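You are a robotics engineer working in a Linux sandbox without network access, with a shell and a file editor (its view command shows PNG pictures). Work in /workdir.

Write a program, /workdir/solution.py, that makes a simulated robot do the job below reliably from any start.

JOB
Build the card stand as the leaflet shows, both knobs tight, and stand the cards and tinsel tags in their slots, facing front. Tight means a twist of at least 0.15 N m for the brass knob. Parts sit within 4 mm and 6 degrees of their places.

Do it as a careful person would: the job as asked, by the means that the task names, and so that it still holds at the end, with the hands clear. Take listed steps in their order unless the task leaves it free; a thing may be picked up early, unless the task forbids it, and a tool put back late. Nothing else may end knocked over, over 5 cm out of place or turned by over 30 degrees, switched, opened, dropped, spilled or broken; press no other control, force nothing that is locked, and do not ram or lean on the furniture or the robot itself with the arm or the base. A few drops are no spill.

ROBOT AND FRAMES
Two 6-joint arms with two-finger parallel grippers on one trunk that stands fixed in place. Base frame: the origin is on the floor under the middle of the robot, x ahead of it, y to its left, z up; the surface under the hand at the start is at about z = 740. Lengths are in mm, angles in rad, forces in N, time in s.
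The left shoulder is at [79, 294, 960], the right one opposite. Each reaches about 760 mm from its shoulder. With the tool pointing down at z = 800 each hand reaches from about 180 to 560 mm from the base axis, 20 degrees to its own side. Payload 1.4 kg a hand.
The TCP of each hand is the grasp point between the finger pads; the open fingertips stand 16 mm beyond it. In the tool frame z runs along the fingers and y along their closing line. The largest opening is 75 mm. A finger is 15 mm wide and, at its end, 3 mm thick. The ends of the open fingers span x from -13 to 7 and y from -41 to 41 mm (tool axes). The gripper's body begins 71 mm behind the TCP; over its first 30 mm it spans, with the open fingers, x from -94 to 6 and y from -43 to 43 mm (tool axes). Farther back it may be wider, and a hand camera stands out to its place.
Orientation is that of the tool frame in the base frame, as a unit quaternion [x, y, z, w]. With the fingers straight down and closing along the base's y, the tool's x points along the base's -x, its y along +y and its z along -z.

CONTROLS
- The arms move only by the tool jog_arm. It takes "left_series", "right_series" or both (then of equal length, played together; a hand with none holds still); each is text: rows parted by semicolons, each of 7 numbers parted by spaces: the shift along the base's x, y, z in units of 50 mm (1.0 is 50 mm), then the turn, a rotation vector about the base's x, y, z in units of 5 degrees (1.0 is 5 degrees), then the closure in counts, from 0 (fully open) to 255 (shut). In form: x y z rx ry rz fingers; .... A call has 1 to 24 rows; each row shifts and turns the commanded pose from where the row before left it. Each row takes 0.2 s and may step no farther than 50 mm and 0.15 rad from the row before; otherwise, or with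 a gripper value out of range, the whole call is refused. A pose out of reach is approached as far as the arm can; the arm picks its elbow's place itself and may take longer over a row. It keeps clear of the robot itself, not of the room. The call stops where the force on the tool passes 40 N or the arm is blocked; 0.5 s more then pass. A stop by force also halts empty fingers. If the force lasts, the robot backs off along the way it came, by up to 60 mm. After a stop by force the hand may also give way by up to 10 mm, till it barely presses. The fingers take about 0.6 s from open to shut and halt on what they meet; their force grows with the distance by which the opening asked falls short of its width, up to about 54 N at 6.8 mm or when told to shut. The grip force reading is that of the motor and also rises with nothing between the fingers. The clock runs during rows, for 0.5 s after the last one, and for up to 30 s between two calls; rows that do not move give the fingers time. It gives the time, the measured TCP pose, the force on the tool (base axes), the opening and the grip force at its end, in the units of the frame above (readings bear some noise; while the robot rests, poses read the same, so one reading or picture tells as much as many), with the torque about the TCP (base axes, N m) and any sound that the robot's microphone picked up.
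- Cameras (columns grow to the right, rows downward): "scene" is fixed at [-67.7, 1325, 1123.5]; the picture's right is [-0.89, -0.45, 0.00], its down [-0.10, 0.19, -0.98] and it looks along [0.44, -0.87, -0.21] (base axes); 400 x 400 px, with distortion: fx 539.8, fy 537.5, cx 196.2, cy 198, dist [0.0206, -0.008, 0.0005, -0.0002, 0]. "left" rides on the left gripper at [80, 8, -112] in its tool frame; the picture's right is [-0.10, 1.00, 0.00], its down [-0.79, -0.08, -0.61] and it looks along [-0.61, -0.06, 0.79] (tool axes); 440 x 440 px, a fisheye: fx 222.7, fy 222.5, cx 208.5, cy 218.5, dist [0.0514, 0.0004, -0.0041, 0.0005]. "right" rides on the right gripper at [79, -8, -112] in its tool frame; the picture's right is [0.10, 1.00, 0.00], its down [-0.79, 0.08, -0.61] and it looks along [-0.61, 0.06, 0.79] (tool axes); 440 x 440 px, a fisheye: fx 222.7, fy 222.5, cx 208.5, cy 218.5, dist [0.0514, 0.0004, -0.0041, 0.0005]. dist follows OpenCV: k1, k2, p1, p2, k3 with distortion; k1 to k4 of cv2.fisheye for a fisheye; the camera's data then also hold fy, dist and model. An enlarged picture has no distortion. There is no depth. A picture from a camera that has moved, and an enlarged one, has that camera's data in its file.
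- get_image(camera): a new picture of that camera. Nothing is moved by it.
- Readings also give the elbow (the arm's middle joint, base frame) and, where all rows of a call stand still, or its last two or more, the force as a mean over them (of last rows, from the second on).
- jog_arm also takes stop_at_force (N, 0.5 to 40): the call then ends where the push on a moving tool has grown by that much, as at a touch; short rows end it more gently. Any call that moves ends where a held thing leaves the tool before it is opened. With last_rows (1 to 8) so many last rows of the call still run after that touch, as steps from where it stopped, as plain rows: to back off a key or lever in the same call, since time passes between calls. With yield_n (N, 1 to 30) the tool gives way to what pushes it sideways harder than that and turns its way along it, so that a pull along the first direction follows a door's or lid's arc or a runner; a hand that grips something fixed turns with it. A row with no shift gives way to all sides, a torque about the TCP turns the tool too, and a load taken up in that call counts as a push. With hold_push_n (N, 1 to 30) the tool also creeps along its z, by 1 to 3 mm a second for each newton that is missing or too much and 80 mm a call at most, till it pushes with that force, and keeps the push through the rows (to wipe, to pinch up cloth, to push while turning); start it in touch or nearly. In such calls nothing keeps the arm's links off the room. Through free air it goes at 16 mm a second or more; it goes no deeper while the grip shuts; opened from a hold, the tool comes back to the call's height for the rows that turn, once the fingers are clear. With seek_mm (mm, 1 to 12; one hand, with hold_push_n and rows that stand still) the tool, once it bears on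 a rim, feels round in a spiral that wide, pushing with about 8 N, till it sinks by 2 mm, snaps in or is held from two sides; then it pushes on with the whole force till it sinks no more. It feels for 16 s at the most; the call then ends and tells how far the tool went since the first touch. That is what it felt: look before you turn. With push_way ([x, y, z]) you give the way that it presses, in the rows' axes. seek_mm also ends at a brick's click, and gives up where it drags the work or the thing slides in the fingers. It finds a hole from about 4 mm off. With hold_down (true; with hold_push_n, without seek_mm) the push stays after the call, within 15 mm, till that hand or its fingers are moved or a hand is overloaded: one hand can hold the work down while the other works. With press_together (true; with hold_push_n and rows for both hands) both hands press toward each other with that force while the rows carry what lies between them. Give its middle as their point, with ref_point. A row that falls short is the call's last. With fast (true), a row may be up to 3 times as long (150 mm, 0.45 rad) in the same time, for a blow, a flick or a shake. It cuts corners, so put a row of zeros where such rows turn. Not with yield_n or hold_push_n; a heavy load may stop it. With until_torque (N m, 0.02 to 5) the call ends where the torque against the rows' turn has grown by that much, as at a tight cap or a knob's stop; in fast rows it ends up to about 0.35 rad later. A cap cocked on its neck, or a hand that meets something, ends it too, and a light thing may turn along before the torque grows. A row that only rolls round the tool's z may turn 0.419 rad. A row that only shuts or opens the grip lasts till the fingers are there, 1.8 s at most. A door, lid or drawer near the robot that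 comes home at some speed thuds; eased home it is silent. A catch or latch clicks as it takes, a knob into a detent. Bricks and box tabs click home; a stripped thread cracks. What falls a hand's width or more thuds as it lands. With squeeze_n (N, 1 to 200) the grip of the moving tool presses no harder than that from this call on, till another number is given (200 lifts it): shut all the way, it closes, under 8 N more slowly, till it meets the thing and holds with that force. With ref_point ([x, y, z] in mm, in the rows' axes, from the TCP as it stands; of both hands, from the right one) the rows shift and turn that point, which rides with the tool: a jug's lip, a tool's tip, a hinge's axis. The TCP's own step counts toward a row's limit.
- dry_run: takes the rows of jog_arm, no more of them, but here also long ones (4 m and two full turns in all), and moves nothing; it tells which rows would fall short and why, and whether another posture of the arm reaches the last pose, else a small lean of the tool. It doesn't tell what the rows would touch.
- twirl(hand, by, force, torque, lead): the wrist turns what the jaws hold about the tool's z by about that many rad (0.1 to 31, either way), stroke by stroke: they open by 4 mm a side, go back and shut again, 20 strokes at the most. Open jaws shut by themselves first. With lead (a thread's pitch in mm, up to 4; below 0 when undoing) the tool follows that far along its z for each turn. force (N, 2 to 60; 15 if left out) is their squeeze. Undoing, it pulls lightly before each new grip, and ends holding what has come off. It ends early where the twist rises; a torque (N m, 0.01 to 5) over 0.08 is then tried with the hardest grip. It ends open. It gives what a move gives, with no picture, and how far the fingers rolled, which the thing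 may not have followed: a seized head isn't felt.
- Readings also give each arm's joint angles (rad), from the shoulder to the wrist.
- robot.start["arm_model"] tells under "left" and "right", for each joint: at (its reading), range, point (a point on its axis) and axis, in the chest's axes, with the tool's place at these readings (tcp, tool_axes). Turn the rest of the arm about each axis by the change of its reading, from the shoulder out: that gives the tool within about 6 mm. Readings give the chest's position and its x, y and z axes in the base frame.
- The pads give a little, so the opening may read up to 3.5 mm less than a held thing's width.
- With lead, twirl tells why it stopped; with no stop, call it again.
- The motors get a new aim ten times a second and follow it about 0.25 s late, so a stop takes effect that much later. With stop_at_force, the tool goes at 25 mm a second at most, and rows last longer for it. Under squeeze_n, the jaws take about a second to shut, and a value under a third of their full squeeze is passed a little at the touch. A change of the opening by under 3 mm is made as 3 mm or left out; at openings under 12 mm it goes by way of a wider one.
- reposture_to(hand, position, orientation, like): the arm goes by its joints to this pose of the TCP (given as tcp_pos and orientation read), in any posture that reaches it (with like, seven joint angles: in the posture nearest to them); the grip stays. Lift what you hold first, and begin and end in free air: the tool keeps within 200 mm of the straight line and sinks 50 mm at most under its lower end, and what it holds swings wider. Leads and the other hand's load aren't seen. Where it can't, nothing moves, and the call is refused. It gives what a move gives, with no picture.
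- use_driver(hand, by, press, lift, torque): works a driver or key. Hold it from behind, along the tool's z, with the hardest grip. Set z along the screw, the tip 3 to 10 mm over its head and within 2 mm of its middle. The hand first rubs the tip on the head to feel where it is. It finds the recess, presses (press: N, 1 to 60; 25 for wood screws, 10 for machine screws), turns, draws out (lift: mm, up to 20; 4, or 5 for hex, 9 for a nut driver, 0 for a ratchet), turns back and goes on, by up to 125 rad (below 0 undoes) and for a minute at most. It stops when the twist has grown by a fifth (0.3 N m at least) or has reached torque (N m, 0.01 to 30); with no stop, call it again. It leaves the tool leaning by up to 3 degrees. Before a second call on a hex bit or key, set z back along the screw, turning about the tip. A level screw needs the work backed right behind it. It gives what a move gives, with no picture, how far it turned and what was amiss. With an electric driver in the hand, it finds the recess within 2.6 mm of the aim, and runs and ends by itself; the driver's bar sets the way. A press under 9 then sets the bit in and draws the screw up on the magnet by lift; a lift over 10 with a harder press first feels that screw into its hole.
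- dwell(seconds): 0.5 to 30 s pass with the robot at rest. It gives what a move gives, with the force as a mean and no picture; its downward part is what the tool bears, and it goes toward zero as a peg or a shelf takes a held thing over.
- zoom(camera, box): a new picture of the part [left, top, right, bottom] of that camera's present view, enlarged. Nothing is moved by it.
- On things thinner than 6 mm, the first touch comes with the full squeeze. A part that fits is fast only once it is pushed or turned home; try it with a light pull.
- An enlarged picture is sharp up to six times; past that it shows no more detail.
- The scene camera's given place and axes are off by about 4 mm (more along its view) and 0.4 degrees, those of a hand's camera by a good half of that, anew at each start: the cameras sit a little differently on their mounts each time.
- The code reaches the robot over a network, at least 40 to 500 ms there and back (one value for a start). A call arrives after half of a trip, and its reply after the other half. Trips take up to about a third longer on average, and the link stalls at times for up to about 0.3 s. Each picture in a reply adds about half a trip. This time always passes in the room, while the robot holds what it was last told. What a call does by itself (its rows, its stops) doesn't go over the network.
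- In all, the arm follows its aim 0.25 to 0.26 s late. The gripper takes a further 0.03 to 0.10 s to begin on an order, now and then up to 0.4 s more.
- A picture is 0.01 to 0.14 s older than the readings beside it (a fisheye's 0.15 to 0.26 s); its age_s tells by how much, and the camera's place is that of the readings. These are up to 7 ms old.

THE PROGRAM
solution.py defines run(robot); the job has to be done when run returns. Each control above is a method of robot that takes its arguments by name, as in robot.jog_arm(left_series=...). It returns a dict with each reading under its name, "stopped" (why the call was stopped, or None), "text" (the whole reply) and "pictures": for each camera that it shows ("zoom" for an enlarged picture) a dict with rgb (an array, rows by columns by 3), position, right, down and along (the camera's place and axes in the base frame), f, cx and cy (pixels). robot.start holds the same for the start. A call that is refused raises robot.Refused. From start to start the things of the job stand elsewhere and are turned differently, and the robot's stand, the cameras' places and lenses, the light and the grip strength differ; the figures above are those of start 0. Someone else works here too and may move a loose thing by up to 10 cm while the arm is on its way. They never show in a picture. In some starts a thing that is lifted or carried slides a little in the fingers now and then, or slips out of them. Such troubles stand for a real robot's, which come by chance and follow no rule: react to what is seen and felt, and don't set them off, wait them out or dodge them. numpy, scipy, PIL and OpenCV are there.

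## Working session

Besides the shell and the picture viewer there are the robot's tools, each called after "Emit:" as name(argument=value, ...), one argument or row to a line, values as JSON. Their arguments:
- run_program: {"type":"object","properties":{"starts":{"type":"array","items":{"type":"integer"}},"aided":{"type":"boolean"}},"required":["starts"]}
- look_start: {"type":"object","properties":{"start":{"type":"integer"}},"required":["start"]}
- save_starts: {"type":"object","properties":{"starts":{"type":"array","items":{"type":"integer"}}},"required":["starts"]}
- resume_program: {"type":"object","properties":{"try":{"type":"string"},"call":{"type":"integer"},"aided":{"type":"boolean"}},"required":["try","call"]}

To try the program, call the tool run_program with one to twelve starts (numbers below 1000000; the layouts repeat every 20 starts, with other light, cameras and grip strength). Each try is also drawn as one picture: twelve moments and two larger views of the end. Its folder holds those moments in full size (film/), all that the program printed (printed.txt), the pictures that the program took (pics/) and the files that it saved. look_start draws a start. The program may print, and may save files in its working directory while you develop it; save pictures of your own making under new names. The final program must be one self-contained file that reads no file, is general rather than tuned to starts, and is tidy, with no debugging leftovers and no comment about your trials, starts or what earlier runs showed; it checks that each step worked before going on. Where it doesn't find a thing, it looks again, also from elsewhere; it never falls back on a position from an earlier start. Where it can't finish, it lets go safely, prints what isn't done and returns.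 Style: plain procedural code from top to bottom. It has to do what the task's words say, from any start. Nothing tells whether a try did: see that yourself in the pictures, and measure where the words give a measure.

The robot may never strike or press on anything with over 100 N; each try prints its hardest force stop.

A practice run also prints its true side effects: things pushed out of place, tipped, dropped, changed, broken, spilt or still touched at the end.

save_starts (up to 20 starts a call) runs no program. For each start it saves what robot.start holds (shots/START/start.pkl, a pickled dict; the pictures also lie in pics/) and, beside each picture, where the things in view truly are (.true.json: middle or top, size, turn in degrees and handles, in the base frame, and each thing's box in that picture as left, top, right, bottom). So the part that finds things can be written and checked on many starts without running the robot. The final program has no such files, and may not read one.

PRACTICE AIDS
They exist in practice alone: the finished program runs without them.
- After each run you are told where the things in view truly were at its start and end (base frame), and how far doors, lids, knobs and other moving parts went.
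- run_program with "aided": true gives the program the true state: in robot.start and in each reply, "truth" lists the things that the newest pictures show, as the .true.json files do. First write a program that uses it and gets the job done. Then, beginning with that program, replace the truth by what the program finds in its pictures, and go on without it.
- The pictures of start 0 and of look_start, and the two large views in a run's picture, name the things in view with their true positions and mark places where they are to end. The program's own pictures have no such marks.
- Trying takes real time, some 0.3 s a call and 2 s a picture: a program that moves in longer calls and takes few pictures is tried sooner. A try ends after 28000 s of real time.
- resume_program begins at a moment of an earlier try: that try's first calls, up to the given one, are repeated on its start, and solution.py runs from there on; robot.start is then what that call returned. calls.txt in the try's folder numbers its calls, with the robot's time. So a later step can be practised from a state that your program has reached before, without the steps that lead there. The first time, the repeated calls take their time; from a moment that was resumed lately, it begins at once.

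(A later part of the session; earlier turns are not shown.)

```bash
cd /workdir/dev && cat p5_motion.py p6_look.py
```

```text
# ---------------------------------------------------------------- keeping clear

LEVERS = np.array([600, 600, 450, 280, 230, 130])      # about how far the hand goes for a rad of each joint


class Trouble(Exception):
    """A step did not work."""


def other(hand):
    return HANDS[hand == "left"]


def blocks_of(scene):
    """Six planes and eight corners for each block of these (model, pose)."""
    return np.concatenate([np.concatenate([m["blocks"][:, :6] @ inv(T), m["blocks"][:, 6:] @ T.T], 1) for m, T in scene])


def gap(a, b):
    """At least so far apart are two sets of blocks; below zero they overlap."""
    def outside(a, b):
        corners = b[:, 6:].transpose(1, 0, 2).reshape(-1, 4)
        return (a[:, :6].reshape(-1, 4) @ corners.T).reshape(len(a), 6, 8, len(b)).min(2).max(1)
    return np.maximum(outside(a, b), outside(b, a).T).min()


def placed(name):
    return MODELS[now.things[name].kind], pose_of(name)


def fixtures(skip=(), furniture=None):
    """The blocks of all that the hands do not hold."""
    names = [n for n, thing in now.things.items() if thing.kind and thing.parent not in HANDS and n not in skip]
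    return blocks_of([placed(n) for n in names] + (furniture or now.furniture))


def arm_blocks(hand):
    arm = now.arms[hand]
    return blocks_of(arm_links(hand, joints_now(hand), arm.opening) + ([placed(arm.held)] if arm.held else []))


def clearance(hand, q, opening, room, rival=None, load=None):
    """The gap between an arm, with a load (model, pose in the tool), and the room or the other arm."""
    links = arm_links(hand, q, opening)
    carried = [(load[0], links[0][1] @ load[1])] if load else []
    body = blocks_of(carried + links)
    least = gap(body[:-1], room)
    if rival is not None:
        least = min(least, gap(body, rival) - 8)
    if load:
        least = min(least, gap(body[:len(load[0]["blocks"])], body[-3:]))
    return least


def load_of(hand):
    held = now.arms[hand].held
    return (MODELS[now.things[held].kind], now.things[held].pose) if held else None


def find_path(hand, goal, margins=(28, 16, 7)):
    """Joint positions that lead to the goal well clear of everything, or None."""
    start, room, rival, load = joints_now(hand), fixtures(), arm_blocks(other(hand)), load_of(hand)
    opening = now.arms[hand].opening
    ends = [(q, clearance(hand, q, opening, room, rival, load)) for q in (start, goal)]
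    if ends[1][1] < -3:
        return None

    def free(q, margin):
        need = min([margin] + [g - 2 + 0.005 * margin * np.linalg.norm((q - end) * LEVERS) for end, g in ends])
        return clearance(hand, q, opening, room, rival, load) > need

    def way_is_free(a, b, margin):
        count = int(np.linalg.norm((b - a) * LEVERS) / 14) + 2
        return all(free(a + (b - a) * k / count, margin) for k in sorted(range(1, count), key=lambda k: -(k & -k)))

    if way_is_free(start, goal, margins[0]):
        return [start, goal]
    tools = [arm_links(hand, q, opening)[0][1] for q in (start, goal)]
    for margin in margins:
        drawn = [joints_for(hand, shift(-x, 0, z) @ T @ shift(0, 0, -back))[0] for T in tools
                 for x, z, back in ((0, 35, 0), (15, 70, 0), (0, 120, 0), (40, 170, 0), (0, 0, 45), (0, 40, 80), (60, 60, 0))]
        for k in range(1600 // margin):
            between = start + (goal - start) * now.rng.choice([0, 1, now.rng.random()])
            lifted = shift(*now.rng.normal((-20, 0, 90), 45)) @ arm_links(hand, between, opening)[0][1]
            drawn.append(joints_for(hand, lifted)[0] if k % 2 else
                         between + (park_joints(hand) - between) * now.rng.uniform(0, 0.7) + now.rng.normal(size=6) * 60 / LEVERS)
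        drawn = np.clip(drawn, JOINT_LOW + 0.08, JOINT_HIGH - 0.08)
        nodes, checked = np.array([start, goal] + [q for q in drawn if q[2] > 0.5 and free(q, margin)]), set()
        lengths = np.linalg.norm((nodes[:, None] - nodes) * LEVERS, axis=2)
        lengths = lengths + 50 + 0.002 * lengths ** 2 * (np.minimum.outer(*[np.arange(len(nodes))] * 2) < 2)
        for _ in range(200):
            total, before = dijkstra(lengths, indices=1, return_predecessors=True)
            if total[0] > 1e5:
                break
            route = [0]
            while route[-1] != 1:
                route.append(before[route[-1]])
            for i, j in zip(route, route[1:]):
                if (i, j) not in checked and not way_is_free(nodes[i], nodes[j], margin):
                    lengths[i, j] = lengths[j, i] = 1e6
                    break
                checked.add((i, j))
            else:
                return nodes[route]
    return None


# ---------------------------------------------------------------- moving

DEAD_BAND = np.array([5, 10, 10, 7, 6, 6]) / 1000       # friction holds each joint within this of its aim
STIFFNESS = np.array([80, 80, 80, 5, 5, 5]) * 1000.0    # N mm a rad
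BIG_JOINTS = np.array([1, 1, 1, 0, 0, 0])
UP = np.array([0, 0, 1.0])


def send(aims, **options):
    """Plays rows that lead to these aims ({hand: poses as they are read}). Tells why it was stopped."""
    steps = {hand: [(a, b[:3, 3] - a[:3, 3], rotvec(b[:3, :3] @ a[:3, :3].T)) for a, b in zip([now.arms[hand].aim] + poses, poses)]
             for hand, poses in aims.items()}
    parts = 1 + np.max([[int(max(np.linalg.norm(way) / 49, np.linalg.norm(turn) / 0.148)) for _, way, turn in each]
                        for each in steps.values()], axis=0)
    aims = {hand: [frame(rot_of(turn * k / n) @ T[:3, :3], T[:3, 3] + way * k / n)
                   for (T, way, turn), n in zip(steps[hand], parts) for k in range(1, n + 1)] for hand in aims}
    for first in range(0, max(map(len, aims.values())), 24):
        series, before = {}, {hand: read_joints(hand) for hand in HANDS}
        for hand, poses in aims.items():
            arm, rows = now.arms[hand], []
            for T in poses[first:first + 24]:
                step = [*(T[:3, 3] - arm.aim[:3, 3]) / 50, *rotvec(T[:3, :3] @ arm.aim[:3, :3].T) / (5 * DEG)]
                rows.append(" ".join("%.5f" % v for v in step) + " %d" % round(255 * (1 - arm.opening / 75)))
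                arm.aim = T
            series[hand + "_series"] = ";".join(rows)
        now.reply = now.robot.jog_arm(**series, **options)
        stopped = now.reply["stopped"] or "out of reach" in now.reply["text"] and "a pose is out of reach"
        for hand in aims:
            arm_moved(hand, np.abs(read_joints(hand) - before[hand]).sum())
            if stopped:
                now.arms[hand].aim = read_pose(hand)
        if stopped:
            return stopped
    return None


def readings_for(hand, q):
    """The joint readings at which the arm truly stands at these joint angles."""
    goal, guess = arm_links(hand, q, 0)[0][1], q - now.arms[hand].error[:6]
    T, slope = arm_truth(hand, guess)
    weight = np.array([1, 1, 1, 200, 200, 200])
    J = slope[:, :6] * weight[:, None]
    return guess + np.linalg.solve(J.T @ J + 200 * np.eye(6), J.T @ (pose_step(inv(T) @ goal) * weight))


def aims_along(hand, path, pace=1.0):
    """Aims for rows along a path of joint angles, easing in and out."""
    sag = now.arms[hand].sag
    path = [arm_joints(hand, now.arms[hand].aim)[0]] + [readings_for(hand, q) - sag for q in path]
    fine = np.vstack([np.linspace(a, b, 2 + int(np.abs(b - a).max() / 0.05))[1:] for a, b in zip(path, path[1:])])
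    fine = np.vstack([path[0], fine])
    poses = [arm_pose(hand, q) for q in fine]
    steps = np.array([pose_step(inv(a) @ b) for a, b in zip(poses, poses[1:])])
    rows = np.max([np.linalg.norm(steps[:, :3], axis=1) / 44, np.linalg.norm(steps[:, 3:], axis=1) / 0.135,
                   np.abs(np.diff(fine, axis=0)).max(1) / 0.2], axis=0)
    clock = np.concatenate([[0], np.cumsum(rows + 1e-6)]) / pace
    speeds = np.concatenate([[0.5], np.ones(max(0, int(clock[-1]))), [0.5, 0.2]])
    times = np.cumsum(speeds) / speeds.sum() * clock[-1]
    return [arm_pose(hand, [np.interp(t, clock, column) for column in fine.T]) for t in times]


def follow(hand, path, pace=1.0):
    play(hand, aims_along(hand, path, pace))


def straight(hand, goal, start=None):
    """Joint angles along the straight way of the tool to a pose."""
    start = pose_of(hand) if start is None else start
    step = pose_step(inv(start) @ goal)
    count = 1 + int(max(np.linalg.norm(step[:3]) / 15, np.linalg.norm(step[3:]) / 0.1))
    return [joints_for(hand, start @ step_pose(step * k / count))[0] for k in range(1, count + 1)]


def park_joints(hand):
    return joints_for(hand, tool_pose((270, 440 * SIDE[hand], 1010), 15 * SIDE[hand], 20, 15 * SIDE[hand]))[0]


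def park(hand):
    path = find_path(hand, park_joints(hand))
    if path is not None and np.abs(path[0] - path[-1]).max() > 0.1:
        follow(hand, path[1:])


def travel(hand, goal, alone=False):
    """Takes the arm to these joint angles; unless alone, the other arm moves aside if it is in the way."""
    path = find_path(hand, goal, (28, 16))
    if path is None:
        if not alone:
            park(other(hand))
        path = find_path(hand, goal)
    if path is None:
        raise Trouble("no free way for the %s arm" % hand)
    follow(hand, path[1:])


def set_opening(hand, opening, **options):
    now.arms[hand].opening = float(np.clip(opening, 0, 75))
    send({hand: [now.arms[hand].aim]}, **options)


def give(hand, q, point, way, push=(0, 0, 0), twist=0.0):
    """The step of the joints' aims, mostly the soft wrist's, that shifts a point which rides on the tool
    this way, and also pushes there (N) and twists about the upright (N mm)."""
    _, points, axes = arm_chain(hand, q)
    J = np.cross(axes, point - points).T
    return (J.T @ (np.linalg.solve(J / STIFFNESS @ J.T, way) + push) + axes[:, 2] * twist) / STIFFNESS


def aim_at(hand, q, extra=0.0):
    return arm_pose(hand, readings_for(hand, q) - now.arms[hand].sag + extra)


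def play(hand, aims, **options):
    stopped = send({hand: aims}, **options)
    if stopped:
        raise Trouble(stopped)


def miss(hand, goal, point):
    """The step from a pose that rides on the tool to where it is with the tool at its goal."""
    return pose_step(inv(pose_of(hand) @ point) @ goal @ point)


def settle(hand, goal, point, way, within, tries=3, lead_in=()):
    """Brings a pose that rides on the tool to rest where it is with the tool at its goal, ready to go on this way.
    The big joints arrive going that way, which takes up their friction; the wrist is shaken free of its own."""
    arm, q = now.arms[hand], joints_for(hand, goal)[0]
    going = np.where(joints_for(hand, shift(*way) @ goal)[0] - q > -3e-4, 1, -1) * BIG_JOINTS
    arm.sag, arm.going = arm.sag - DEAD_BAND * (going - arm.going), going
    for attempt in range(tries):
        behind = -DEAD_BAND * going
        far = np.linalg.norm(miss(hand, goal, point)[:3]) > 10
        aims = aims_along(hand, list(lead_in) + [q + 3 * behind], 0.5)[:-1] if far else [aim_at(hand, q, 3 * behind)]
        for back, shake in zip((3, 2.2, 1.6, 1.1, 0.7, 0.4, 0.2, 0, 0), (25, -22, 19, -16, 13, -10, 8, -6, 0)):
            aims.append(aim_at(hand, q, back * behind + shake * (1 - BIG_JOINTS) / 1000))
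        play(hand, aims)
        lead_in, off = (), miss(hand, goal, point)
        gain = 0.95 if np.linalg.norm(off[:3]) > 2.5 else 0.5
        arm.sag = np.clip(arm.sag + gain * np.clip(joints_now(hand) - q, -0.06, 0.06), -0.15, 0.15)
        say("     settle", pretty(off), arm.sag * 1000)
        if np.all(np.abs(off[:3]) < within) and np.linalg.norm(off[3:]) < 0.8 * DEG * max(1, within[0] / 2):
            return True
    return False


def creep(hand, path, extras):
    """Goes on slowly from where the arm has settled, taking up the friction of each big joint that turns back."""
    arm, aims, turned_at = now.arms[hand], [], path[0]
    for q, extra in zip(path, extras):
        going = np.where((q - turned_at) * arm.going < -0.002, -arm.going, arm.going)
        turned_at = np.where((q - turned_at) * going > 0, q, turned_at)
        arm.sag, arm.going = arm.sag - DEAD_BAND * (going - arm.going), going
        aims.append(aim_at(hand, q, extra))
    play(hand, aims)


# ---------------------------------------------------------------- looking

def zoom_box(lens, points, border=12):
    """The square of a camera's view that just holds these points, if it is worth enlarging."""
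    size = lens["image"].shape[0]
    uv = np.clip(project(lens, points), 0, size)
    side = int(max(np.ptp(uv, axis=0).max() + 2 * border, 80))
    left, top = (int(v) for v in np.clip((uv.min(0) + uv.max(0) - side) / 2, 0, size - side))
    return [left, top, left + side, top + side] if side < 245 else None


def take_picture(camera, points=None, border=12):
    """A picture from a camera, enlarged so that it just shows these points of the room."""
    part = points is not None and zoom_box(now.lenses[camera], apply(inv(pose_of(camera + " camera")), points), border)
    if part:
        return prepare(now.robot.zoom(camera=camera, box=part)["pictures"]["zoom"], now.gains[camera])
    return prepare(now.robot.get_image(camera=camera)["pictures"][camera], now.gains[camera])


def balance(camera, pic):
    """Sets the camera's gains by the colour of the table. Gives the picture anew."""
    eye = pose_of(camera + " camera")
    points = apply(inv(eye), now.rng.uniform((200, -500, TABLE_Z), (700, 600, TABLE_Z), (1500, 3)))
    uv = project(pic, points)
    bare = in_picture(pic, uv) & (cast(view_from(eye)[1], unit(points), eye[2, :3])[0] > np.linalg.norm(points, axis=1) - 1)
    now.gains[camera] = now.gains[camera] * WOOD / np.median(sample(pic, uv[None])[0][bare], axis=0)
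    return prepare(pic, now.gains[camera])


def corners_of(*names):
    return np.vstack([blocks_of([placed(name)])[:, 6:, :3].reshape(-1, 3) for name in names])


def view_from(camera_pose):
    """The names of the things, the scene in a camera's axes, and where up is."""
    names, scene = world_scene()
    return names, [(model, inv(camera_pose) @ T) for model, T in scene], camera_pose[2, :3]


def fit_thing(camera, pic, name, whole=False, extra=0.0):
    """Fits a thing (whole: with all that rides on it) to a picture, without taking the result in."""
    names, scene, up = view_from(pose_of(camera + " camera"))
    group = [names.index(n) for n in (riders(name) if whole else [name])]
    _, slope, cov = relation(name, camera + " camera")
    step, information, matched, weight = fit_model([pic], scene, group, up, cov + extra)
    index = group[0]
    scene[index] = scene[index][0], scene[index][1] @ step_pose(step)
    expected, seen = seen_colours(pic, scene, index, up)
    colour = colour_match(seen, expected).mean() if len(seen) > 8 else 0.5
    return SimpleNamespace(slope=slope, cov=cov + extra, step=step, information=information, matched=matched,
                           weight=weight, colour=colour, whole=len(group) > 1, merit=weight * (matched - 0.5) * colour,
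                           good=matched > 0.45 and weight > 2 and colour > 0.2)


def take_in(fit):
    """Corrects the filter by a fit, allowing for the errors of the models."""
    floor = spread(1.0, 0.4) if fit.whole else spread(0.15, 0.08)
    prior, raw = fit.cov + spread(0.02, 0.01), fit.information + spread(1e-4, 1e-2)
    measured = fit.step + np.linalg.solve(raw, np.linalg.solve(prior, fit.step))
    correct(fit.slope, measured, np.linalg.solve(2 * np.eye(6) + raw @ floor, raw))


def best_guess(camera, pic, name, guesses, beat=0.0):
    """Fits a thing from each of these (parent, pose, covariance), and keeps the best fit if it is good enough."""
    thing = now.things[name]
    best = beat, None, thing.parent, thing.pose, now.cov.copy()
    room = fixtures(riders(name), now.furniture[:1])
    for guess in guesses:
        put(name, *guess)
        fit = fit_thing(camera, pic, name, whole=True)
        inside = gap(blocks_of([(MODELS[thing.kind], pose_of(name) @ step_pose(fit.step))]), room) < -9
        if fit.good and fit.merit > best[0] and not inside:
            best = fit.merit, fit, thing.parent, thing.pose, now.cov.copy()
    _, fit, thing.parent, thing.pose, now.cov = best
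    if fit:
        now.cov[thing.at, thing.at] *= 3
        take_in(fit)
    return fit


def measure(camera, pic, name, whole=False):
    """Corrects what is known of a thing from a picture, allowing for more play if it fits badly. Gives the fit."""
    thing, fit = now.things[name], fit_thing(camera, pic, name, whole)
    if fit.matched < 0.66 and fit.weight > 5:
        for scale in (2, 12) if thing.parent in HANDS else (2,):
            extra = scale * play_of(name)
            moved = fit_thing(camera, pic, name, whole, extra)
            if moved.good and moved.matched > fit.matched + 0.12:
                loosen(name, extra)
                fit = moved
                break
    if thing.kind in BEAMS and thing.parent != "base" and fit.weight > 8:
        # The long edges of a beam fit wherever along it the model lies.
        along = [(thing.parent, thing.pose @ shift(0, y, 0), spread((1, 8, 3), 1.5)) for y in range(-90, 91, 15) if y]
        slid = best_guess(camera, pic, name, along, max(fit.merit, 0) + 0.055 * fit.weight)
        if slid:
            say("   slid", name)
            return slid
    if fit.good:
        take_in(fit)
    return fit


def choose_view(hand, names, points, stay=True):
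    """Joint angles at which the hand's camera tells most about these things near these points."""
    room, rival, start = fixtures(), arm_blocks(other(hand)), joints_now(hand)
    middle, mount, lens = points.mean(0), now.things[hand + " camera"].pose, now.lenses[hand]
    size, opening = np.linalg.norm(points - middle, axis=1).max(), now.arms[hand].opening
    candidates = [(0.0, start)] if stay and clearance(hand, start, opening, room, rival) > 20 else []
    for _ in range(1500):
        azimuth, elevation = now.rng.uniform(-115, 115), now.rng.uniform(10, 70)
        pose = shift(*middle) @ turn_z(azimuth) @ turn_y(elevation) @ shift(-now.rng.uniform(190, 270) - 0.4 * size, 0, 0)
        pose = pose @ turn_y(90) @ turn_z(90) @ turn_x(-now.rng.uniform(12, 28)) @ turn_y(now.rng.uniform(-15, 15))
        q, margin = joints_for(hand, pose @ inv(mount))
        if margin > 0.1 and clearance(hand, q, opening, room, rival) > 30:
            candidates.append((0.5 + np.linalg.norm((q - start) * LEVERS) / 1200, q))
            if len(candidates) == 20:
                break
    all_names, scene = world_scene()
    own = len(all_names) + 2 + 4 * HANDS.index(hand)
    best = np.inf, start
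    for cost, q in candidates:
        scene[own:own + 4] = arm_links(hand, q, opening)
        camera = scene[own][1] @ mount
        view, seen = [(model, inv(camera) @ T) for model, T in scene], apply(inv(camera), points)
        part = zoom_box(lens, seen)
        zoom = 330 / (part[2] - part[0]) if part else 1.0
        cost += 30 * np.mean(~in_picture(lens, project(lens, seen), 10))
        for name in names:
            found = edge_points(lens, view, [all_names.index(name)], camera[2, :3])
            if found:
                near = np.linalg.norm(apply(pose_of(name), found["local"]) - middle, axis=1) < size * 1.2
                J = found["J"][near] * zoom * np.sqrt(found["share"][near, None])
                cost -= 0.5 * np.linalg.slogdet(np.eye(6) + J.T @ J @ spread(1, 0.5))[1]
        best = min(best, (cost, q), key=lambda b: b[0])
    return best[1]


def go_and_view(hand, names, points, stay=True):
    """Takes the hand's camera to a good view, without disturbing the other arm."""
    for _ in range(3):
        view = choose_view(hand, names, points, stay)
        if np.abs(view - joints_now(hand)).max() < 0.01:
            return
        path = find_path(hand, view, (28, 16))
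        if path is not None:
            return follow(hand, path[1:])


# ---------------------------------------------------------------- finding things

def ways_to_lie(kind):
    """The poses in which a thing may rest over the table's origin."""
    if kind in HOLDERS:
        return [np.eye(4)]
    rests = []
    for turn in (0, 90, -90, 180) if kind in BEAMS else (0, 90) if kind == "knob" else (90, -90):
        corners = apply(turn_y(turn), MODELS[kind]["blocks"][:, 6:, :3].reshape(-1, 3))
        middle = (corners.min(0) + corners.max(0)) / 2
        rests.append(shift(-middle[0], -middle[1], -corners[:, 2].min()) @ turn_y(turn))
    return rests


def search(camera, pic, name, middle, reach, headings=np.arange(0, 360, 3), raised=0.0):
    """Looks for a thing anywhere within reach of a point; raised is how far over the table it may lie."""
    kind, eye = now.things[name].kind, pose_of(camera + " camera")
    group = [(MODELS[now.things[n].kind], inv(pose_of(name)) @ pose_of(n)) for n in riders(name)]
    seen_from = eye[:3, 3] - (*middle, TABLE_Z) if np.ptp(headings) < 90 else np.array([0, 0, 3000.0])
    rests, beam, found = [shift(0, 0, raised / 2) @ rest for rest in ways_to_lie(kind)], kind in BEAMS, []
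    for rest in rests[:1] if beam else rests:
        pattern = template([(model, rest @ T) for model, T in group], seen_from)
        for score, T in search_plane(pic, eye, pattern, middle, reach, headings[headings < 180] if beam else headings, 6):
            found += [(score, T, each) for each in (rests if beam else [rest])]
    found.sort(key=lambda guess: -guess[0])
    doubt = spread((15, 15, 0.3 + raised / 2), (0.05 + raised / 6, 0.05 + raised / 6, 3))
    guesses = [(score, (None, T @ rest, adjoint(inv(rest)) @ doubt @ adjoint(inv(rest)).T)) for score, T, rest in found[:12]]
    first = [guess for score, guess in guesses if score > 0.9 * found[0][0]]
    others = [guess for score, guess in guesses[len(first):] if score > 0.6 * found[0][0]]
    return best_guess(camera, pic, name, [(None, pose_of(name), play_of(name))] + first) or best_guess(camera, pic, name, others)


def holder_of(name):
    """The thing on the table, or the hand, that carries this one; or else itself."""
    parent = None if name in HANDS else now.things[name].parent
    return name if parent is None else holder_of(parent)


def refind(name):
    """Looks for a thing where it was and around there, from several places."""
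    holder, middle = holder_of(name), corners_of(name).mean(0)
    for attempt in range(4):
        free = [hand for hand in HANDS if not now.arms[hand].held]
        hand = sorted(free, key=lambda hand: -SIDE[hand] * middle[1])[attempt // 2 % len(free)]
        points = np.vstack([corners_of(name) + (x * 45 * attempt, y * 45 * attempt, 0) for x in (-1, 1) for y in (-1, 1)])
        go_and_view(hand, [name], points, attempt == 0)
        pic = take_picture(hand, points, 40)
        if holder != "base":
            measure(hand, pic, "base", whole=True)
        loosen(holder, play_of(holder))
        if holder in HOLDERS:
            place = pose_of(holder)
            if not measure(hand, pic, holder, whole=True).good:
                search(hand, pic, holder, place[:2, 3], 130, heading(place) + np.arange(-30, 31, 3))
            if name == holder or measure(hand, pic, name).good:
                return
            if attempt == 0:
                continue
        if search(hand, pic, name, middle[:2], 130 + 50 * attempt, raised=18):
            return
    raise Trouble("cannot find the " + name)


def lay_out():
    """Enters all things, still out of sight, with the places that they have in their holders."""
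    for k, kind in enumerate(["base", "rack", "post tray", "red rail", "green rail", "blue rail", "bar"]):
        add_thing(kind, kind, None, shift(3000 + 500 * k, 0, 0), spread(1, 1))
    in_slot = spread((0.6, 0.7, 0.3), (0.2, 2.0, 0.5))
    for k in range(2):
        add_thing("side %d" % k, "side", "rack", shift(80 * k, 0, 6), in_slot)
        add_thing("post %d" % k, "post", "post tray", shift(44 * k - 22, 99, 13) @ turn_x(90), spread((1, 0.5, 2), (0.3, 0.5, 1)))
        add_thing("knob %d" % k, "knob", "post tray", shift(44 * k - 22, -136, 6), spread((1, 1, 0.5), (1, 1, 0.1)))
    for k in range(7):
        add_thing("tag %d" % k, "green tag" if k in (0, 3, 5) else "white tag", "rack", shift(43 * k - 17.5, 123, 6) @ turn_y(-1), in_slot)
    for kind, x, y in (("navy card", 175, 0), ("yellow card", 230, 0), ("winter card", 292, 43)):
        add_thing(kind, kind, "rack", shift(x, y, 6), in_slot)


def survey():
    """Finds the base, the holders and the loose beams, from further places as long as one is missing."""
    tilts = np.arange(-30, 31, 3)
    wanted = {"base": ((500, 30), 180, tilts, 0), "rack": ((310, -340), 170, tilts, 0), "post tray": ((300, 80), 190, tilts, 0)}
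    wanted.update({name: ((450, 300), 380, np.arange(0, 180, 3), 18) for name in BEAMS})
    views = [("left", (335, 130, 995), -15, 18, ["base"]), ("left", (380, 420, 995), 10, 15, BEAMS),
             ("right", (300, -330, 995), 0, 20, ["rack"]), ("right", (335, -130, 995), 20, 18, ["base", "post tray"]),
             ("left", (300, 180, 985), -30, 8, wanted), ("right", (400, -200, 985), 10, 25, wanted),
             ("left", (450, 330, 985), 20, 25, wanted), ("right", (260, -300, 975), -10, 8, wanted),
             ("left", (420, 100, 985), -20, 25, wanted), ("left", (300, 480, 975), 30, 10, wanted)]
    found, balanced = [], []
    for k, (hand, place, yaw, pitch, names) in enumerate(views):
        if k > 3 and len(found) == len(wanted):
            break
        travel(hand, joints_for(hand, tool_pose(place, yaw, pitch, yaw))[0])
        pic = take_picture(hand)
        if hand not in balanced:
            pic = balance(hand, pic)
            balanced.append(hand)
        for name in found:
            if name not in BEAMS:
                measure(hand, pic, name, whole=True)
        found += [name for name in names if name not in found and search(hand, pic, name, *wanted[name])]
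    if len(found) < len(wanted):
        raise Trouble("cannot find the " + ", ".join(name for name in wanted if name not in found))
    now.furniture += [(LEAFLET, shift(*pose_of("base")[:3, 3])), (TUB, pose_of("rack"))]
```

```bash
cd /workdir/dev && cat p7_grips.py p3_models.py p4_world.py x1.py
```

```text
# ---------------------------------------------------------------- choosing grips

HANDOVER_COST = 7.0


def pad_places(kind):
    """Where the middle of the pads may lie on a part, (y, z), and what speaks against it."""
    half, top = MODELS[kind]["high"][1:]
    if kind == "post":
        return [(y, z, 0.9 * y + abs(z - 110) / 40) for y in (0, 3, 5, 7, 9) for z in (80, 110, 150)]
    if kind == "knob":
        return [(0, 17, 0)]
    if kind == "side":
        return [(-8, 56, 0), (-40, 94, 1), (-46, 60, 1.5), (-46, 25, 2), (40, 18, 2), (0, 18, 2)]
    if kind in BEAMS:
        return [(y, top - 12, abs(y) / 25) for y in range(-90, 91, 30)]
    if "tag" in kind:
        places = [(0, 87, 0), (0, 91, 1.5), (13, 86, 0.3), (14, 90, 1.8), (27, 78, 1.2), (27, 14, 2)]
    else:
        places = [(y, top - down, y / 35 + cost) for y in (0, half / 2, half - 14) for down, cost in ((14, 0), (8, 1.5))]
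        places += [(half - 14, top * part, 2) for part in (0.7, 0.45, 0.15)]
    return places + [(-y, z, cost) for y, z, cost in places if y]


def twins(kind):
    """The turns that leave a part as it is."""
    return [turn_z(a) for a in range(0, 360, 180 if kind in BEAMS else {"post": 90, "knob": 20}.get(kind, 360))]


def make_grip(kind, pose, width, cost=0.0, number=-1):
    """A grip: the tool's pose in the part, the width held, a cost, and how far back the fingers stand clear."""
    back = 36.0
    while gap(blocks_of([(hand_model(0), pose @ shift(0, 0, -back))]), MODELS[kind]["blocks"]) < 16:
        back += 6
    return SimpleNamespace(pose=pose, width=width, cost=cost, number=number, back=shift(0, 0, -back))


@lru_cache(maxsize=None)
def grips_of(kind):
    """The grips by a part's faces."""
    model, grips = MODELS[kind], []
    for y, z, cost in pad_places(kind):
        faces = [(shift(0, y, z), 2 * model["high"][0])]
        if kind in BEAMS:
            faces.append((shift(0, y, model["high"][2] / 2) @ turn_y(90), model["high"][2]))
        for (middle, width), angle, flip in product(faces, range(-180, 180, 15), (90, -90)):
            pose = middle @ turn_x(angle) @ turn_z(flip) @ turn_y(180) @ inv(PAD)
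            hand = blocks_of([(hand_model(round(width + 4)), pose)])
            if gap(hand[:4], model["blocks"]) > 12 and gap(hand[4:], model["blocks"]) > 1:
                grips.append(make_grip(kind, pose, width, cost, len(grips)))
    return grips


def options(kind, pose, rise, grips, hands=HANDS, swings=(), askew=0, leeway=0):
    """The ways in which an arm can reach a part at a pose, lift it, back off from it and swing it about its axis;
    cheapest first. A hand that stands askew about that axis rolls the part as it shuts."""
    found = []
    for grip, twin, hand in product(grips, twins(kind), hands):
        tool = pose @ turn_z(askew) @ twin @ grip.pose
        if tool[2, 2] > 0.2:
            continue
        poses = [tool, tool @ grip.back, shift(0, 0, rise) @ tool] + [pose @ turn_z(a) @ twin @ grip.pose for a in swings]
        margin, least = 1.0, 0.06 - 0.015 * leeway
        for T in poses:
            margin = min(margin, joints_for(hand, T)[1]) if margin > least else margin
        if margin > least:
            cost = grip.cost + 14 * max(0, 0.25 - margin) + 1.5 * (1 + tool[2, 2]) + abs(askew) / 4
            found.append(SimpleNamespace(cost=cost, hand=hand, grip=grip, twin=twin, tool=tool, poses=poses, askew=askew,
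                                         leeway=leeway, full=None))
    return sorted(found, key=lambda option: option.cost)


def full_cost(option, room, slacks):
    """An option's cost with its nearness to other things, with the jaws wider than the part by the best of some slacks."""
    if option.full is None:
        option.full = np.inf
        for k, slack in enumerate(slacks):
            least, opening = 10.0, option.grip.width + slack
            for T in option.poses + [option.tool @ shift(0, 0, -20)]:
                if least > 1 - option.leeway:
                    least = min(least, clearance(option.hand, joints_for(option.hand, T)[0], opening, room))
            cost = option.cost + 0.45 * (10 - least) + 2 * k
            if least > 1 - option.leeway and cost < option.full:
                option.full, option.opening = cost, opening
            if least > 6:
                break
    return option.full


def cheapest(choices, room, slacks, count):
    found = []
    for option in choices:
        if len(found) >= count:
            break
        if full_cost(option, room, slacks) < np.inf:
            found.append(option)
    return sorted(found, key=lambda option: option.full)


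def present_grip(hand):
    """The grip in which a hand holds its part."""
    thing = now.things[now.arms[hand].held]
    return make_grip(thing.kind, inv(thing.pose), now.arms[hand].width)


# ---------------------------------------------------------------- passing a part from hand to hand

def crowding(held, grip):
    """What speaks against taking a part in one grip from a hand that holds it in another."""
    holder = blocks_of([(hand_model(round(held.width + 16)), held.pose)])
    apart = min(gap(holder, blocks_of([(hand_model(round(grip.width + 20)), grip.pose @ back)])) for back in (np.eye(4), grip.back))
    return 0.25 * max(0, 20 - apart) if apart > (6 if held.number < 0 else 10) else np.inf


def meeting_place(hand, held, grip, kind):
    """Joint angles at which this hand can pass a part from one grip to the other hand's, or None."""
    taker, room, load = other(hand), fixtures(), (MODELS[kind], inv(held.pose))
    between = inv(held.pose) @ grip.pose
    starts = joints_now(hand), joints_now(taker)

    def rate(T):
        (own, own_margin), (q, margin) = joints_for(hand, T), joints_for(taker, T @ between)
        margin = min(margin, own_margin)
        if margin > 0.12:
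            margin = min(margin, joints_for(taker, T @ between @ grip.back)[1], joints_for(hand, T @ held.back)[1])
        way = np.linalg.norm((own - starts[0]) * LEVERS) + np.linalg.norm((q - starts[1]) * LEVERS)
        return way / 800 + 10 * max(0, 0.45 - margin) + np.linalg.norm(T[:3, 3] - (380, -40, 1020)) / 200, margin, T, own, q

    found = [rate(T) for T in now.meetings[hand]]
    for _ in range(300):
        toward, pitch = -SIDE[hand] * now.rng.uniform(-20, 110), now.rng.uniform(0, 110)
        found.append(rate(tool_pose(now.rng.uniform((280, -250, 900), (500, 150, 1150)), toward + now.rng.uniform(-120, 120), pitch, toward)))
    for size in (1.0, 0.5):
        found.sort(key=lambda f: f[0])
        if found[0][1] < -0.3 * size:
            return None
        found += [rate(f[2] @ step_pose(now.rng.normal(size=6) * np.repeat((50, 0.3), 3) * size)) for f in found[:25] * 6]
    for _, _, T, own, q in sorted((f for f in found if f[1] > 0.12), key=lambda f: f[0])[:80]:
        mine, its = arm_links(hand, own, held.width), arm_links(taker, q, grip.width + 20)
        behind = joints_for(taker, T @ between @ grip.back)[0]
        if (min(gap(blocks_of(mine[1:]), blocks_of(its)), gap(blocks_of(mine), blocks_of(its[1:]))) > 15
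                and clearance(hand, own, held.width, room, None, load) > 25 and clearance(taker, q, 50, room) > 25
                and clearance(taker, behind, 50, room) > 20):
            now.meetings[hand] = now.meetings[hand][-20:] + [T]
            return own
    return None


def plan_passing(kind, starts, places, best):
    """The cheapest way from one of these holds to one of these places by one or two handovers, if it costs less
    than best: (cost, the hold to start from, the other hand's grip, where they meet)."""
    def turned(grip):
        return [SimpleNamespace(**dict(vars(grip), pose=twin @ grip.pose)) for twin in twins(kind)]

    ways = [(start.full + place.full + HANDOVER_COST, start, place.grip, None)
            for start, place in product(starts, places) if start.hand != place.hand]
    ways += [(start.full + place.full + 2 * HANDOVER_COST + middle.cost + now.rng.random(), start, middle, place.grip)
             for start, place in product(starts[:6], places[:8]) if start.hand == place.hand for middle in grips_of(kind)]
    tried = 0
    for cost, start, first, last in sorted(ways, key=lambda way: way[0]):
        if cost >= best[0] - 0.5 or tried > (60 if best[0] == np.inf else 12):
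            break
        for grip, after in product(turned(first), turned(last) if last else [None]):
            total = cost + crowding(start.grip, grip)
            if after and total < best[0]:
                total += crowding(grip, after)
            if total < best[0] - 0.5:
                tried += 1
                meeting = meeting_place(start.hand, start.grip, grip, kind)
                if meeting is not None and (not after or meeting_place(other(start.hand), grip, after, kind) is not None):
                    best = total, start, grip, meeting
    return best


def choose_pick(name, places):
    """The best way to pick a part up, with a view to placing it in one of these ways."""
    kind, room, best = now.things[name].kind, fixtures([name]), (np.inf, None)
    for askews in [(0,), (-12, 12, -22, 22)][:1 + (kind == "post")]:
        picks = sorted((pick for a in askews for pick in options(kind, pose_of(name), 35, grips_of(kind), askew=a)), key=lambda p: p.cost)
        by_grip = {}
        for place in places:
            by_grip.setdefault((place.hand, place.grip.number), []).append(place)
        pairs = [(pick, place) for pick in picks for place in by_grip.get((pick.hand, pick.grip.number), [])]
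        for pick, place in sorted(pairs, key=lambda pair: pair[0].cost + pair[1].cost):
            if pick.cost + place.cost >= best[0]:
                break
            if full_cost(place, room, [12]) < np.inf:
                best = min(best, (full_cost(pick, room, [20, 10]) + place.full, pick), key=lambda b: b[0])
        if picks and places and kind != "knob" and best[0] > picks[0].cost + places[0].cost + HANDOVER_COST:
            best = plan_passing(kind, cheapest(picks, room, [20, 10], 120), cheapest(places, room, [12], 40), best)
        if best[0] < np.inf:
            return best[1]
    raise Trouble("no grip on the " + name)


def choose_handover(hand, step, places):
    """How the hand can place the part that it holds, or else the other hand's grip on it and where they meet."""
    kind, room, held = now.things[step.name].kind, fixtures(), present_grip(hand)
    here = cheapest(places_for(step, [held], [hand], leeway=3), room, [12], 20)
    best = (here[0].full - 4 if here else np.inf, None, None, None)
    if kind != "knob":
        best = plan_passing(kind, [SimpleNamespace(hand=hand, grip=held, full=0.0)], cheapest(places, room, [12], 40), best)
    if best[0] == np.inf:
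        raise Trouble("no way to place the " + step.name)
    return (None, *best[2:]) if best[1] else (here[0], None, None)


# ---------------------------------------------------------------- the places in the stand

SIDE_FOOT, POST_FOOT, SLOT_DEPTH = 8.0, 26.0, 12.0


def make_step(name, supports, depth):
    """A part, the poses of its seat on what carries it, and how deep it goes in."""
    return SimpleNamespace(name=name, supports=supports, depth=depth, aside=np.eye(4))


def leaflet_steps():
    steps = [make_step("side %d" % k, [("base", shift(-18.3, y, SIDE_FOOT) @ turn_z(90))], 22 - SIDE_FOOT)
             for k, y in enumerate((118, -118))]
    for name, y, top in (("red rail", 40, 40), ("green rail", 0, 78), ("blue rail", -40, 116)):
        steps.append(make_step(name, [("side %d" % k, shift(0, y, top - 14) @ turn_z(-90)) for k in range(2)], 14))
    steps += [make_step("post %d" % k, [("base", shift(65, y, POST_FOOT))], 56 - POST_FOOT) for k, y in enumerate((148, -148))]
    steps.append(make_step("bar", [("post %d" % k, shift(0, 0, 170)) for k in range(2)], 28))
    steps += [make_step("knob %d" % k, [("post %d" % k, shift(0, 0, 190))], 8) for k in range(2)]
    steps.append(make_step("winter card", [("bar", shift(0, 0, 20 - SLOT_DEPTH))], SLOT_DEPTH))
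    tags = {kind: [name for name, thing in now.things.items() if thing.kind == kind] for kind in ("green tag", "white tag")}
    rows = [("blue rail", ["navy card", "yellow card"], (75, -75), 2), ("green rail", tags["green tag"], (79, 0, -79), 1),
            ("red rail", tags["white tag"], (118.5, 39.5, -39.5, -118.5), 0)]
    for rail, names, places, lean in rows:
        # Leaning forward within the slot's play keeps the hand off the cards behind.
        steps += [make_step(name, [(rail, shift(0, y, 26 - SLOT_DEPTH) @ turn_y(-lean))], SLOT_DEPTH) for name, y in zip(names, places)]
    return steps


def seat_of(step):
    """Where a part belongs. A beam lies along the line between its two supports."""
    poses = [pose_of(name) @ T for name, T in step.supports]
    if len(poses) == 1:
        return poses[0]
    along = unit((poses[0] - poses[1])[:3, 3] * (1, 1, 0))
    return frame(np.array([np.cross(along, (0, 0, 1)), along, (0, 0, 1)]).T, (poses[0] + poses[1])[:3, 3] / 2)


def places_for(step, grips, hands=HANDS, leeway=0):
    kind = now.things[step.name].kind
    return options(kind, seat_of(step), step.depth + 23, grips, hands, (-35, -70) if kind == "knob" else (), leeway=leeway)


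def relabel(name, turn):
    """Turns a part's axes by a turn that leaves the part as it is."""
    thing, slope = now.things[name], adjoint(inv(turn))
    thing.pose = thing.pose @ turn
    now.cov[thing.at] = slope @ now.cov[thing.at]
    now.cov[:, thing.at] = now.cov[:, thing.at] @ slope.T


def off_seat(step):
    return pose_step(inv(seat_of(step)) @ pose_of(step.name))


# ---------------------------------------------------------------- the parts
# A part's model has x through its thickness, y along its length and z up from its foot.

WOOD, PINE, TRAY, DARK, WHITE = (160, 128, 85), (230, 200, 125), (178, 130, 78), (70, 55, 35), (235, 232, 195)
RED, GREEN, BLUE, BRASS, BLACK = (155, 55, 48), (70, 128, 80), (59, 78, 108), (130, 90, 22), (55, 55, 48)
CARD_THICK = 2.8


def slot_marks(top, length, middles, colour):
    return [box(around(0, 3.4), around(y, length), (top, top + 0.05), colour, "mark") for y in middles]


def base_model():
    pieces = [box((-85, 85), (-170, 170), (0, 22), PINE), box((-85.05, -85), (-70, 70), (4, 18), (210, 90, 75), "mark")]
    for s in (-1, 1):
        pieces += [box(around(65, 32), around(s * 148, 32), (22, 56), PINE),
                   box(around(65, 14.8), around(s * 148, 14.8), (56, 56.05), DARK, "mark"),
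                   box((-78.8, 42.2), around(s * 118, 10.2), (22, 22.05), DARK, "mark")]
    return make_model(pieces)


def side_model():
    pieces, blocks = [], []
    for y, top in ((40, 40), (0, 78), (-40, 116)):
        pieces += [box((-4.5, 4.5), (y - 20, y + 20), (0, top - 8), WHITE)]
        pieces += [box((-4.5, 4.5), (y + s * 11.4, y + s * 20), (top - 8, top), WHITE) for s in (-1, 1)]
        blocks += [box((-4.5, 4.5), (y - 20, y + 20), (0, top), WHITE)]
    return make_model(pieces, blocks)


def rail_model(colour, length, middles):
    pieces = [box((-11, 11), (-165, 165), (6, 26), colour)]
    pieces += [box((-11, 11), ys, (0, 6), colour) for ys in ((-165, -123), (-113, 113), (123, 165))]
    return make_model(pieces + slot_marks(26, length, middles, np.multiply(colour, 0.45)),
                      [box((-11, 11), (-165, 165), (0, 26), colour)])


def bar_model():
    holes = [prism(disc(4.3, 8, y), 2, ends, (110, 110, 95), "mark") for y in (-148, 148) for ends in ((20, 20.05), (-0.05, 0))]
    return make_model([box((-11, 11), (-165, 165), (0, 20), WHITE)] + slot_marks(20, 179, [0], (110, 110, 95)) + holes)


def post_model():
    shaft = [(a * w, b * w, z) for a in (-1, 1) for b in (-1, 1) for w, z in ((5.5, 0), (7, 4), (7, 170))]
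    return make_model([hull(shaft, (250, 210, 135)), prism(disc(3, 8), 2, (170, 198), (90, 70, 35), "shiny")])


def knob_model():
    rings = ((13, 0), (13, 16), (10.4, 22), (5, 25.5))
    return make_model([hull([(x, y, z) for r, z in rings for x, y in disc(r, 16)], BRASS, "shiny")],
                      [box((-13, 13), (-13, 13), (0, 26), BRASS)])


def card_model(width, height, colour):
    return make_model([box(around(0, CARD_THICK), around(0, width), (0, height), colour)])


def tag_model(colour):
    outline = [(s * y, z) for s in (-1, 1) for y, z in ((35.5, 0), (35.5, 83), (20, 99))]
    face = [(s * y, z) for s in (-1, 1) for y, z in ((33, 2.5), (33, 82), (19, 96.5))]
    front = -CARD_THICK / 2
    card, tinsel = prism(outline, 0, (front, -front), (200, 70, 45)), box((-9, 0), (-20, 20), (28, 68), GREEN)
    return make_model([card, prism(face, 0, (front - 0.05, front), colour, "mark")], [card, tinsel])


@lru_cache(maxsize=None)
def hand_model(opening):
    pieces = [box((-97, 8), (-43, 43), (-89, -68), BLACK, "rough"), box((-75, -14), (-31, 31), (-150, -89), BLACK, "rough"),
              box((-14, 75), (-12, 12), (-133, -117), BLACK, "rough"), box((75, 104), (-21, 21), (-140, -117), BLACK, "rough")]
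    sections = ((16, -7, 3), (-15, -33, 7), (-52, -90, 23), (-68, -97, 23))
    for s in (-1, 1):
        for pair in zip(sections, sections[1:]):
            pieces.append(hull([(x, s * (opening / 2 + y), z) for z, back, thick in pair
                                for x in (back, 7.5) for y in (0, thick)], BLACK, "rough"))
    return make_model(pieces, pieces[:3] + [box((72, 104), (-21, 21), (-140, -105), BLACK)] + pieces[4:])


WRIST = make_model([box((-42, 42), (-38, 38), (-36, 105), BLACK, "rough")])
FOREARM_LINK = make_model([box((-100, -20), (-40, 40), (-40, 200), WHITE, "rough"),
                           box((-90, 36), (-42, 42), (200, 281), BLACK, "rough")])
UPPER_LINK = make_model([box((-45, 45), (-50, 50), (-45, 305), WHITE, "rough")])
TABLE = make_model([box((-3000, 3000), (-3000, 3000), (TABLE_Z - 300, TABLE_Z), WOOD, "rough")])
TRUNK = make_model([box((-200, 165), (-410, 410), (772, 864), BLACK, "rough"), box((-200, 100), (-70, 70), (864, 1600), BLACK, "rough")]
                   + [box((15, 105), around(y, 90), (864, 950), BLACK, "rough") for y in (-300, 300)])
LEAFLET = make_model([hull([(x, y, z) for y in (30, 560) for x, z in ((145, 0), (230, 320), (400, 0), (400, 320))], WHITE)])
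TUB = make_model([box((160, 420), (-340, -108), (0, 120), WHITE)])
RACK = make_model([box((-35, 305), (-82, 168), (0, 20), TRAY)])
POST_TRAY = make_model([box((-41, 41), (-162, 106), (0, 9), TRAY)])

HOLDERS = ("base", "rack", "post tray")
BEAMS = ("red rail", "green rail", "blue rail", "bar")
MODELS = {"base": base_model(), "side": side_model(), "post": post_model(), "bar": bar_model(), "knob": knob_model(),
          "red rail": rail_model(RED, 73, (-118.5, -39.5, 39.5, 118.5)), "green rail": rail_model(GREEN, 73, (-79, 0, 79)),
          "blue rail": rail_model(BLUE, 141, (-75, 75)), "winter card": card_model(178, 127, (245, 250, 220)),
          "navy card": card_model(140, 108, (72, 82, 101)), "yellow card": card_model(140, 108, (260, 248, 185)),
          "green tag": tag_model((56, 115, 55)), "white tag": tag_model((185, 165, 135)),
          "rack": RACK, "post tray": POST_TRAY}


# ---------------------------------------------------------------- what is known of the world
# One Kalman filter holds the errors of both arms and the pose of each thing and camera on its parent.

now = SimpleNamespace()
PAD = shift(0, 0, 8)        # the middle of the pads, in the tool
ARM_SPREAD = np.concatenate([DEG * np.array([0.8, 0.6, 0.6, 2, 2, 2]),               # joint offsets
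                             DEG * np.array([0.01, 0.06, 0.06, 0.3, 0.3, 0.3]),      # give for each N m
                             [5, 5, 5], [0.3 * DEG] * 3, [2, 2, 2],                  # shoulder, forearm
                             [0.6] * 3, [0.15 * DEG] * 3])                           # the rest; changes with posture


def add_state(cov):
    n = len(now.cov)
    now.cov = block_diag(now.cov, cov)
    return slice(n, len(now.cov))


def add_thing(name, kind, parent, pose, cov):
    now.things[name] = SimpleNamespace(kind=kind, parent=parent, pose=pose, at=add_state(cov), done=False)


def read_pose(hand):
    return frame(Rotation.from_quat(now.reply[hand + "_orientation"]).as_matrix(), now.reply[hand + "_tcp_pos"])


def read_joints(hand):
    return np.array(now.reply[hand + "_joint angles"])[[0, 1, 3, 4, 5, 6]]


def begin(robot):
    now.robot, now.reply, now.cov, now.things, now.arms = robot, robot.start, np.zeros((0, 0)), {}, {}
    now.rng, now.furniture = np.random.default_rng(0), [(TABLE, np.eye(4)), (TRUNK, np.eye(4))]
    now.meetings = {hand: [] for hand in HANDS}
    now.lenses = {camera: prepare(picture) for camera, picture in robot.start["pictures"].items()}
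    now.gains = {camera: np.ones(3) for camera in now.lenses}
    for hand in HANDS:
        now.arms[hand] = SimpleNamespace(error=np.zeros(len(ARM_SPREAD)), at=add_state(np.diag(ARM_SPREAD ** 2)),
                                         aim=read_pose(hand), sag=np.zeros(6), going=np.zeros(6), opening=75.0, held=None)
        mount = inv(read_pose(hand)) @ now.lenses[hand]["pose"]
        add_thing(hand + " camera", None, hand, mount, spread(1.5, 0.25))
    add_thing("scene camera", None, None, now.lenses["scene"]["pose"], spread(5, 0.5))


def arm_truth(hand, q):
    """Where the tool truly is at these readings, and its step for each of the arm's errors."""
    error = now.arms[hand].error
    T, points, axes = arm_chain(hand, q)
    middles = [points[0], (points[1] + points[2]) / 2, (points[2] + points[3]) / 2, (points[3] + points[4]) / 2,
               points[4], apply(T, (-44, 0, -115))]
    mass = np.array([0, 1.4, 1.0, 0.45, 0.4, 0.7])
    torque = np.array([np.cross(mass[j:] @ (middles[j:] - points[j]), (0, 0, -0.00981)) @ axes[j] for j in range(6)])
    q = q + error[:6] + error[6:12] * torque
    T, J = arm_pose(hand, q), arm_jacobian(hand, q)
    forearm = turn_z(-SIDE[hand] * q[0] / DEG) @ turn_y((q[1] + q[2]) / DEG)
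    slope = np.hstack([J, J * torque, adjoint(inv(T) @ shift(*points[0])), adjoint(inv(T) @ forearm)[:, :3], np.eye(6)])
    return T @ step_pose(slope[:, 12:] @ error[12:]), slope


def locate(name):
    """The pose of a thing or hand, and its step for each entry of the filter's state."""
    slope = np.zeros((6, len(now.cov)))
    if name is None:
        return np.eye(4), slope
    if name in HANDS:
        q = read_joints(name)
        T, slope[:, now.arms[name].at] = arm_truth(name, q)
        return T @ inv(arm_pose(name, q)) @ read_pose(name), slope
    thing = now.things[name]
    T, slope = locate(thing.parent)
    slope = adjoint(inv(thing.pose)) @ slope
    slope[:, thing.at] = np.eye(6)
    return T @ thing.pose, slope


def pose_of(name):
    return locate(name)[0]


def relation(name, other):
    """The pose of a thing as seen from another, with its slope and covariance."""
    (T, slope), (origin, origin_slope) = locate(name), locate(other)
    T = inv(origin) @ T
    slope = slope - adjoint(inv(T)) @ origin_slope
    return T, slope, slope @ now.cov @ slope.T


def correct(slope, step, information):
    """Takes in a measured step; information is the inverse of its covariance and may be singular."""
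    gain = now.cov @ slope.T @ np.linalg.solve(np.eye(6) + information @ slope @ now.cov @ slope.T, information)
    change = gain @ step
    now.cov -= gain @ slope @ now.cov
    now.cov = (now.cov + now.cov.T) / 2
    for arm in now.arms.values():
        arm.error += change[arm.at]
    for thing in now.things.values():
        thing.pose = thing.pose @ step_pose(change[thing.at])


def loosen(name, cov):
    """The thing may have moved by this much along and about its own axes."""
    at = now.things[name].at
    now.cov[at, at] += cov


def play_of(name):
    """How a thing may move unnoticed: in the fingers, on the table, or in its slot."""
    thing = now.things[name]
    if thing.parent in HANDS:
        turn = adjoint(inv(thing.pose) @ PAD)
        return turn @ spread((2, 0.3, 2), (0.5, 4, 0.5)) @ turn.T
    if thing.parent is None:
        turn = adjoint(inv(frame(thing.pose[:3, :3])))
        return turn @ spread((4, 4, 0.1 if thing.kind == "base" else 4), (0.02, 0.02, 1.2) if thing.kind == "base" else 1.5) @ turn.T
    return spread((1, 2, 3), (2, 2.5, 1))


def attach(name, parent):
    """The thing rides on another parent from now on."""
    thing = now.things[name]
    thing.pose, slope, _ = relation(name, parent)
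    thing.parent = parent
    now.cov[thing.at] = slope @ now.cov
    now.cov[:, thing.at] = now.cov @ slope.T


def put(name, parent, pose, cov):
    """Forgets where the thing was."""
    thing = now.things[name]
    thing.parent, thing.pose = parent, pose
    now.cov[thing.at] = now.cov[:, thing.at] = 0
    now.cov[thing.at, thing.at] = cov


def arm_moved(hand, turned):
    """The part of the arm's error that no model explains drifts as the joints turn."""
    arm = now.arms[hand]
    keep, rest = np.exp(-turned / 0.5), slice(arm.at.stop - 6, arm.at.stop)
    arm.error[-6:] *= keep
    now.cov[rest] *= keep
    now.cov[:, rest] *= keep
    now.cov[rest, rest] += np.diag(ARM_SPREAD[-6:] ** 2) * (1 - keep ** 2) + spread(0.25, 0.05) * (turned > 0)


def riders(name):
    """The thing and all that rides on it."""
    return [name] + [n for child, thing in now.things.items() if thing.parent == name and thing.kind for n in riders(child)]


def arm_links(hand, q, opening):
    """The arm's models and their poses at true joint angles."""
    T, points, _ = arm_chain(hand, q)
    mount, plane = shift(*now.arms[hand].error[12:15]), turn_z(-SIDE[hand] * q[0] / DEG)
    links = [(hand_model(round(opening)), mount @ T)]
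    for model, j in ((WRIST, 3), (FOREARM_LINK, 2), (UPPER_LINK, 1)):
        links.append((model, mount @ shift(*points[j]) @ plane @ turn_y(q[1:j + 1].sum() / DEG)))
    return links


def joints_for(hand, T):
    """True joint angles for a true pose of the tool, and the room that their readings leave to the limits."""
    error = now.arms[hand].error
    q, room = arm_joints(hand, shift(*-error[12:15]) @ T)
    return q, min(room + 0.02, np.min(q - error[:6] - JOINT_LOW), np.min(JOINT_HIGH - q + error[:6]))


def joints_now(hand):
    return joints_for(hand, pose_of(hand))[0]


def world_scene():
    """The names of all things, and the models and poses of these, the table, the trunk and the arms."""
    names = [name for name, thing in now.things.items() if thing.kind]
    scene = [(MODELS[now.things[name].kind], pose_of(name)) for name in names] + now.furniture[:2]
    for hand in HANDS:
        scene += arm_links(hand, joints_now(hand), now.reply[hand + "_width"])
    return names, scene
def screw_on(hand, step):
    checkpoint("screw "+hand)
    name=step.name
    above, recheck = come_over(hand, step)
    rim=step.depth
    grip=inv(now.things[name].pose)
    first,last=stroke_range(hand,step,grip); say("range",first,last, "z",grip[:3,2])
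    hover(hand, step, np.eye(4), shift(0, 0, rim + 3), recheck, (0.6, 0.6, 2))
    checkpoint("over stud")
    h=lower(hand, step, rim + 2, rim - 7, 10, (0, 0))
    recheck(); say("off",pretty(off_seat(step)))
    h=off_seat(step)[2]
    start=0
    for k in range(14):
        tw=circle(hand,step,grip,start,last,h-2)
        T=inv(seat_of(step))@pose_of(hand)@inv(grip)
        say("stroke",k,"twist %.2f"%tw,T[:3,3],"ang %.1f"%heading(T),now.reply[hand+"_wrist_torque"],now.reply[hand+"_contact_force"],now.reply[hand+"_width"],now.reply[hand+"_grip_force"], now.reply["text"].split("\n")[-1][:100] if "sound" in now.reply["text"] else "")
        if k==0:
            recheck(); checkpoint("first stroke")
            attach(name,step.supports[0][0]); now.arms[hand].held=None
        set_opening(hand,44)
        circle(hand,step,grip,last,first,h)
        loosen(name,spread((1,1,1),0.5))
        if k%2==0:
            f=look(other(hand),["bar",name],corners_of(name)+[[0,0,20],[0,0,-20]]*4)[-1]
            say("knob at",off_seat(step)[:3]); h=off_seat(step)[2]
            if not f.good: break
        settle(hand,round_stud(step,grip,first,h),PAD,-UP,(2,2,2),2)
        set_opening(hand,0,squeeze_n=12)
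        start=first
    set_opening(hand,44)
    raise SystemError("knob")

def experiment():
    lay_out(); survey()
    home = pose_of("rack"); y=pose_of("base")[1,3]
    assert try_to(draw_base, "base")
    steps=leaflet_steps()
    if y>60 or y<-40:
        for k in (5,6,7,8,9): assert try_to(do_step, steps[k].name, steps[k])
    else:
        for k in (1,0,2,3,4): assert try_to(do_step, steps[k].name, steps[k])
        checkpoint("rack")
        assert try_to(slide_rack, "rack", shift(min(0, 245 - home[0, 3]), 0, 0) @ home)
        for st in steps[11:]: try_to(do_step, st.name, st)
```

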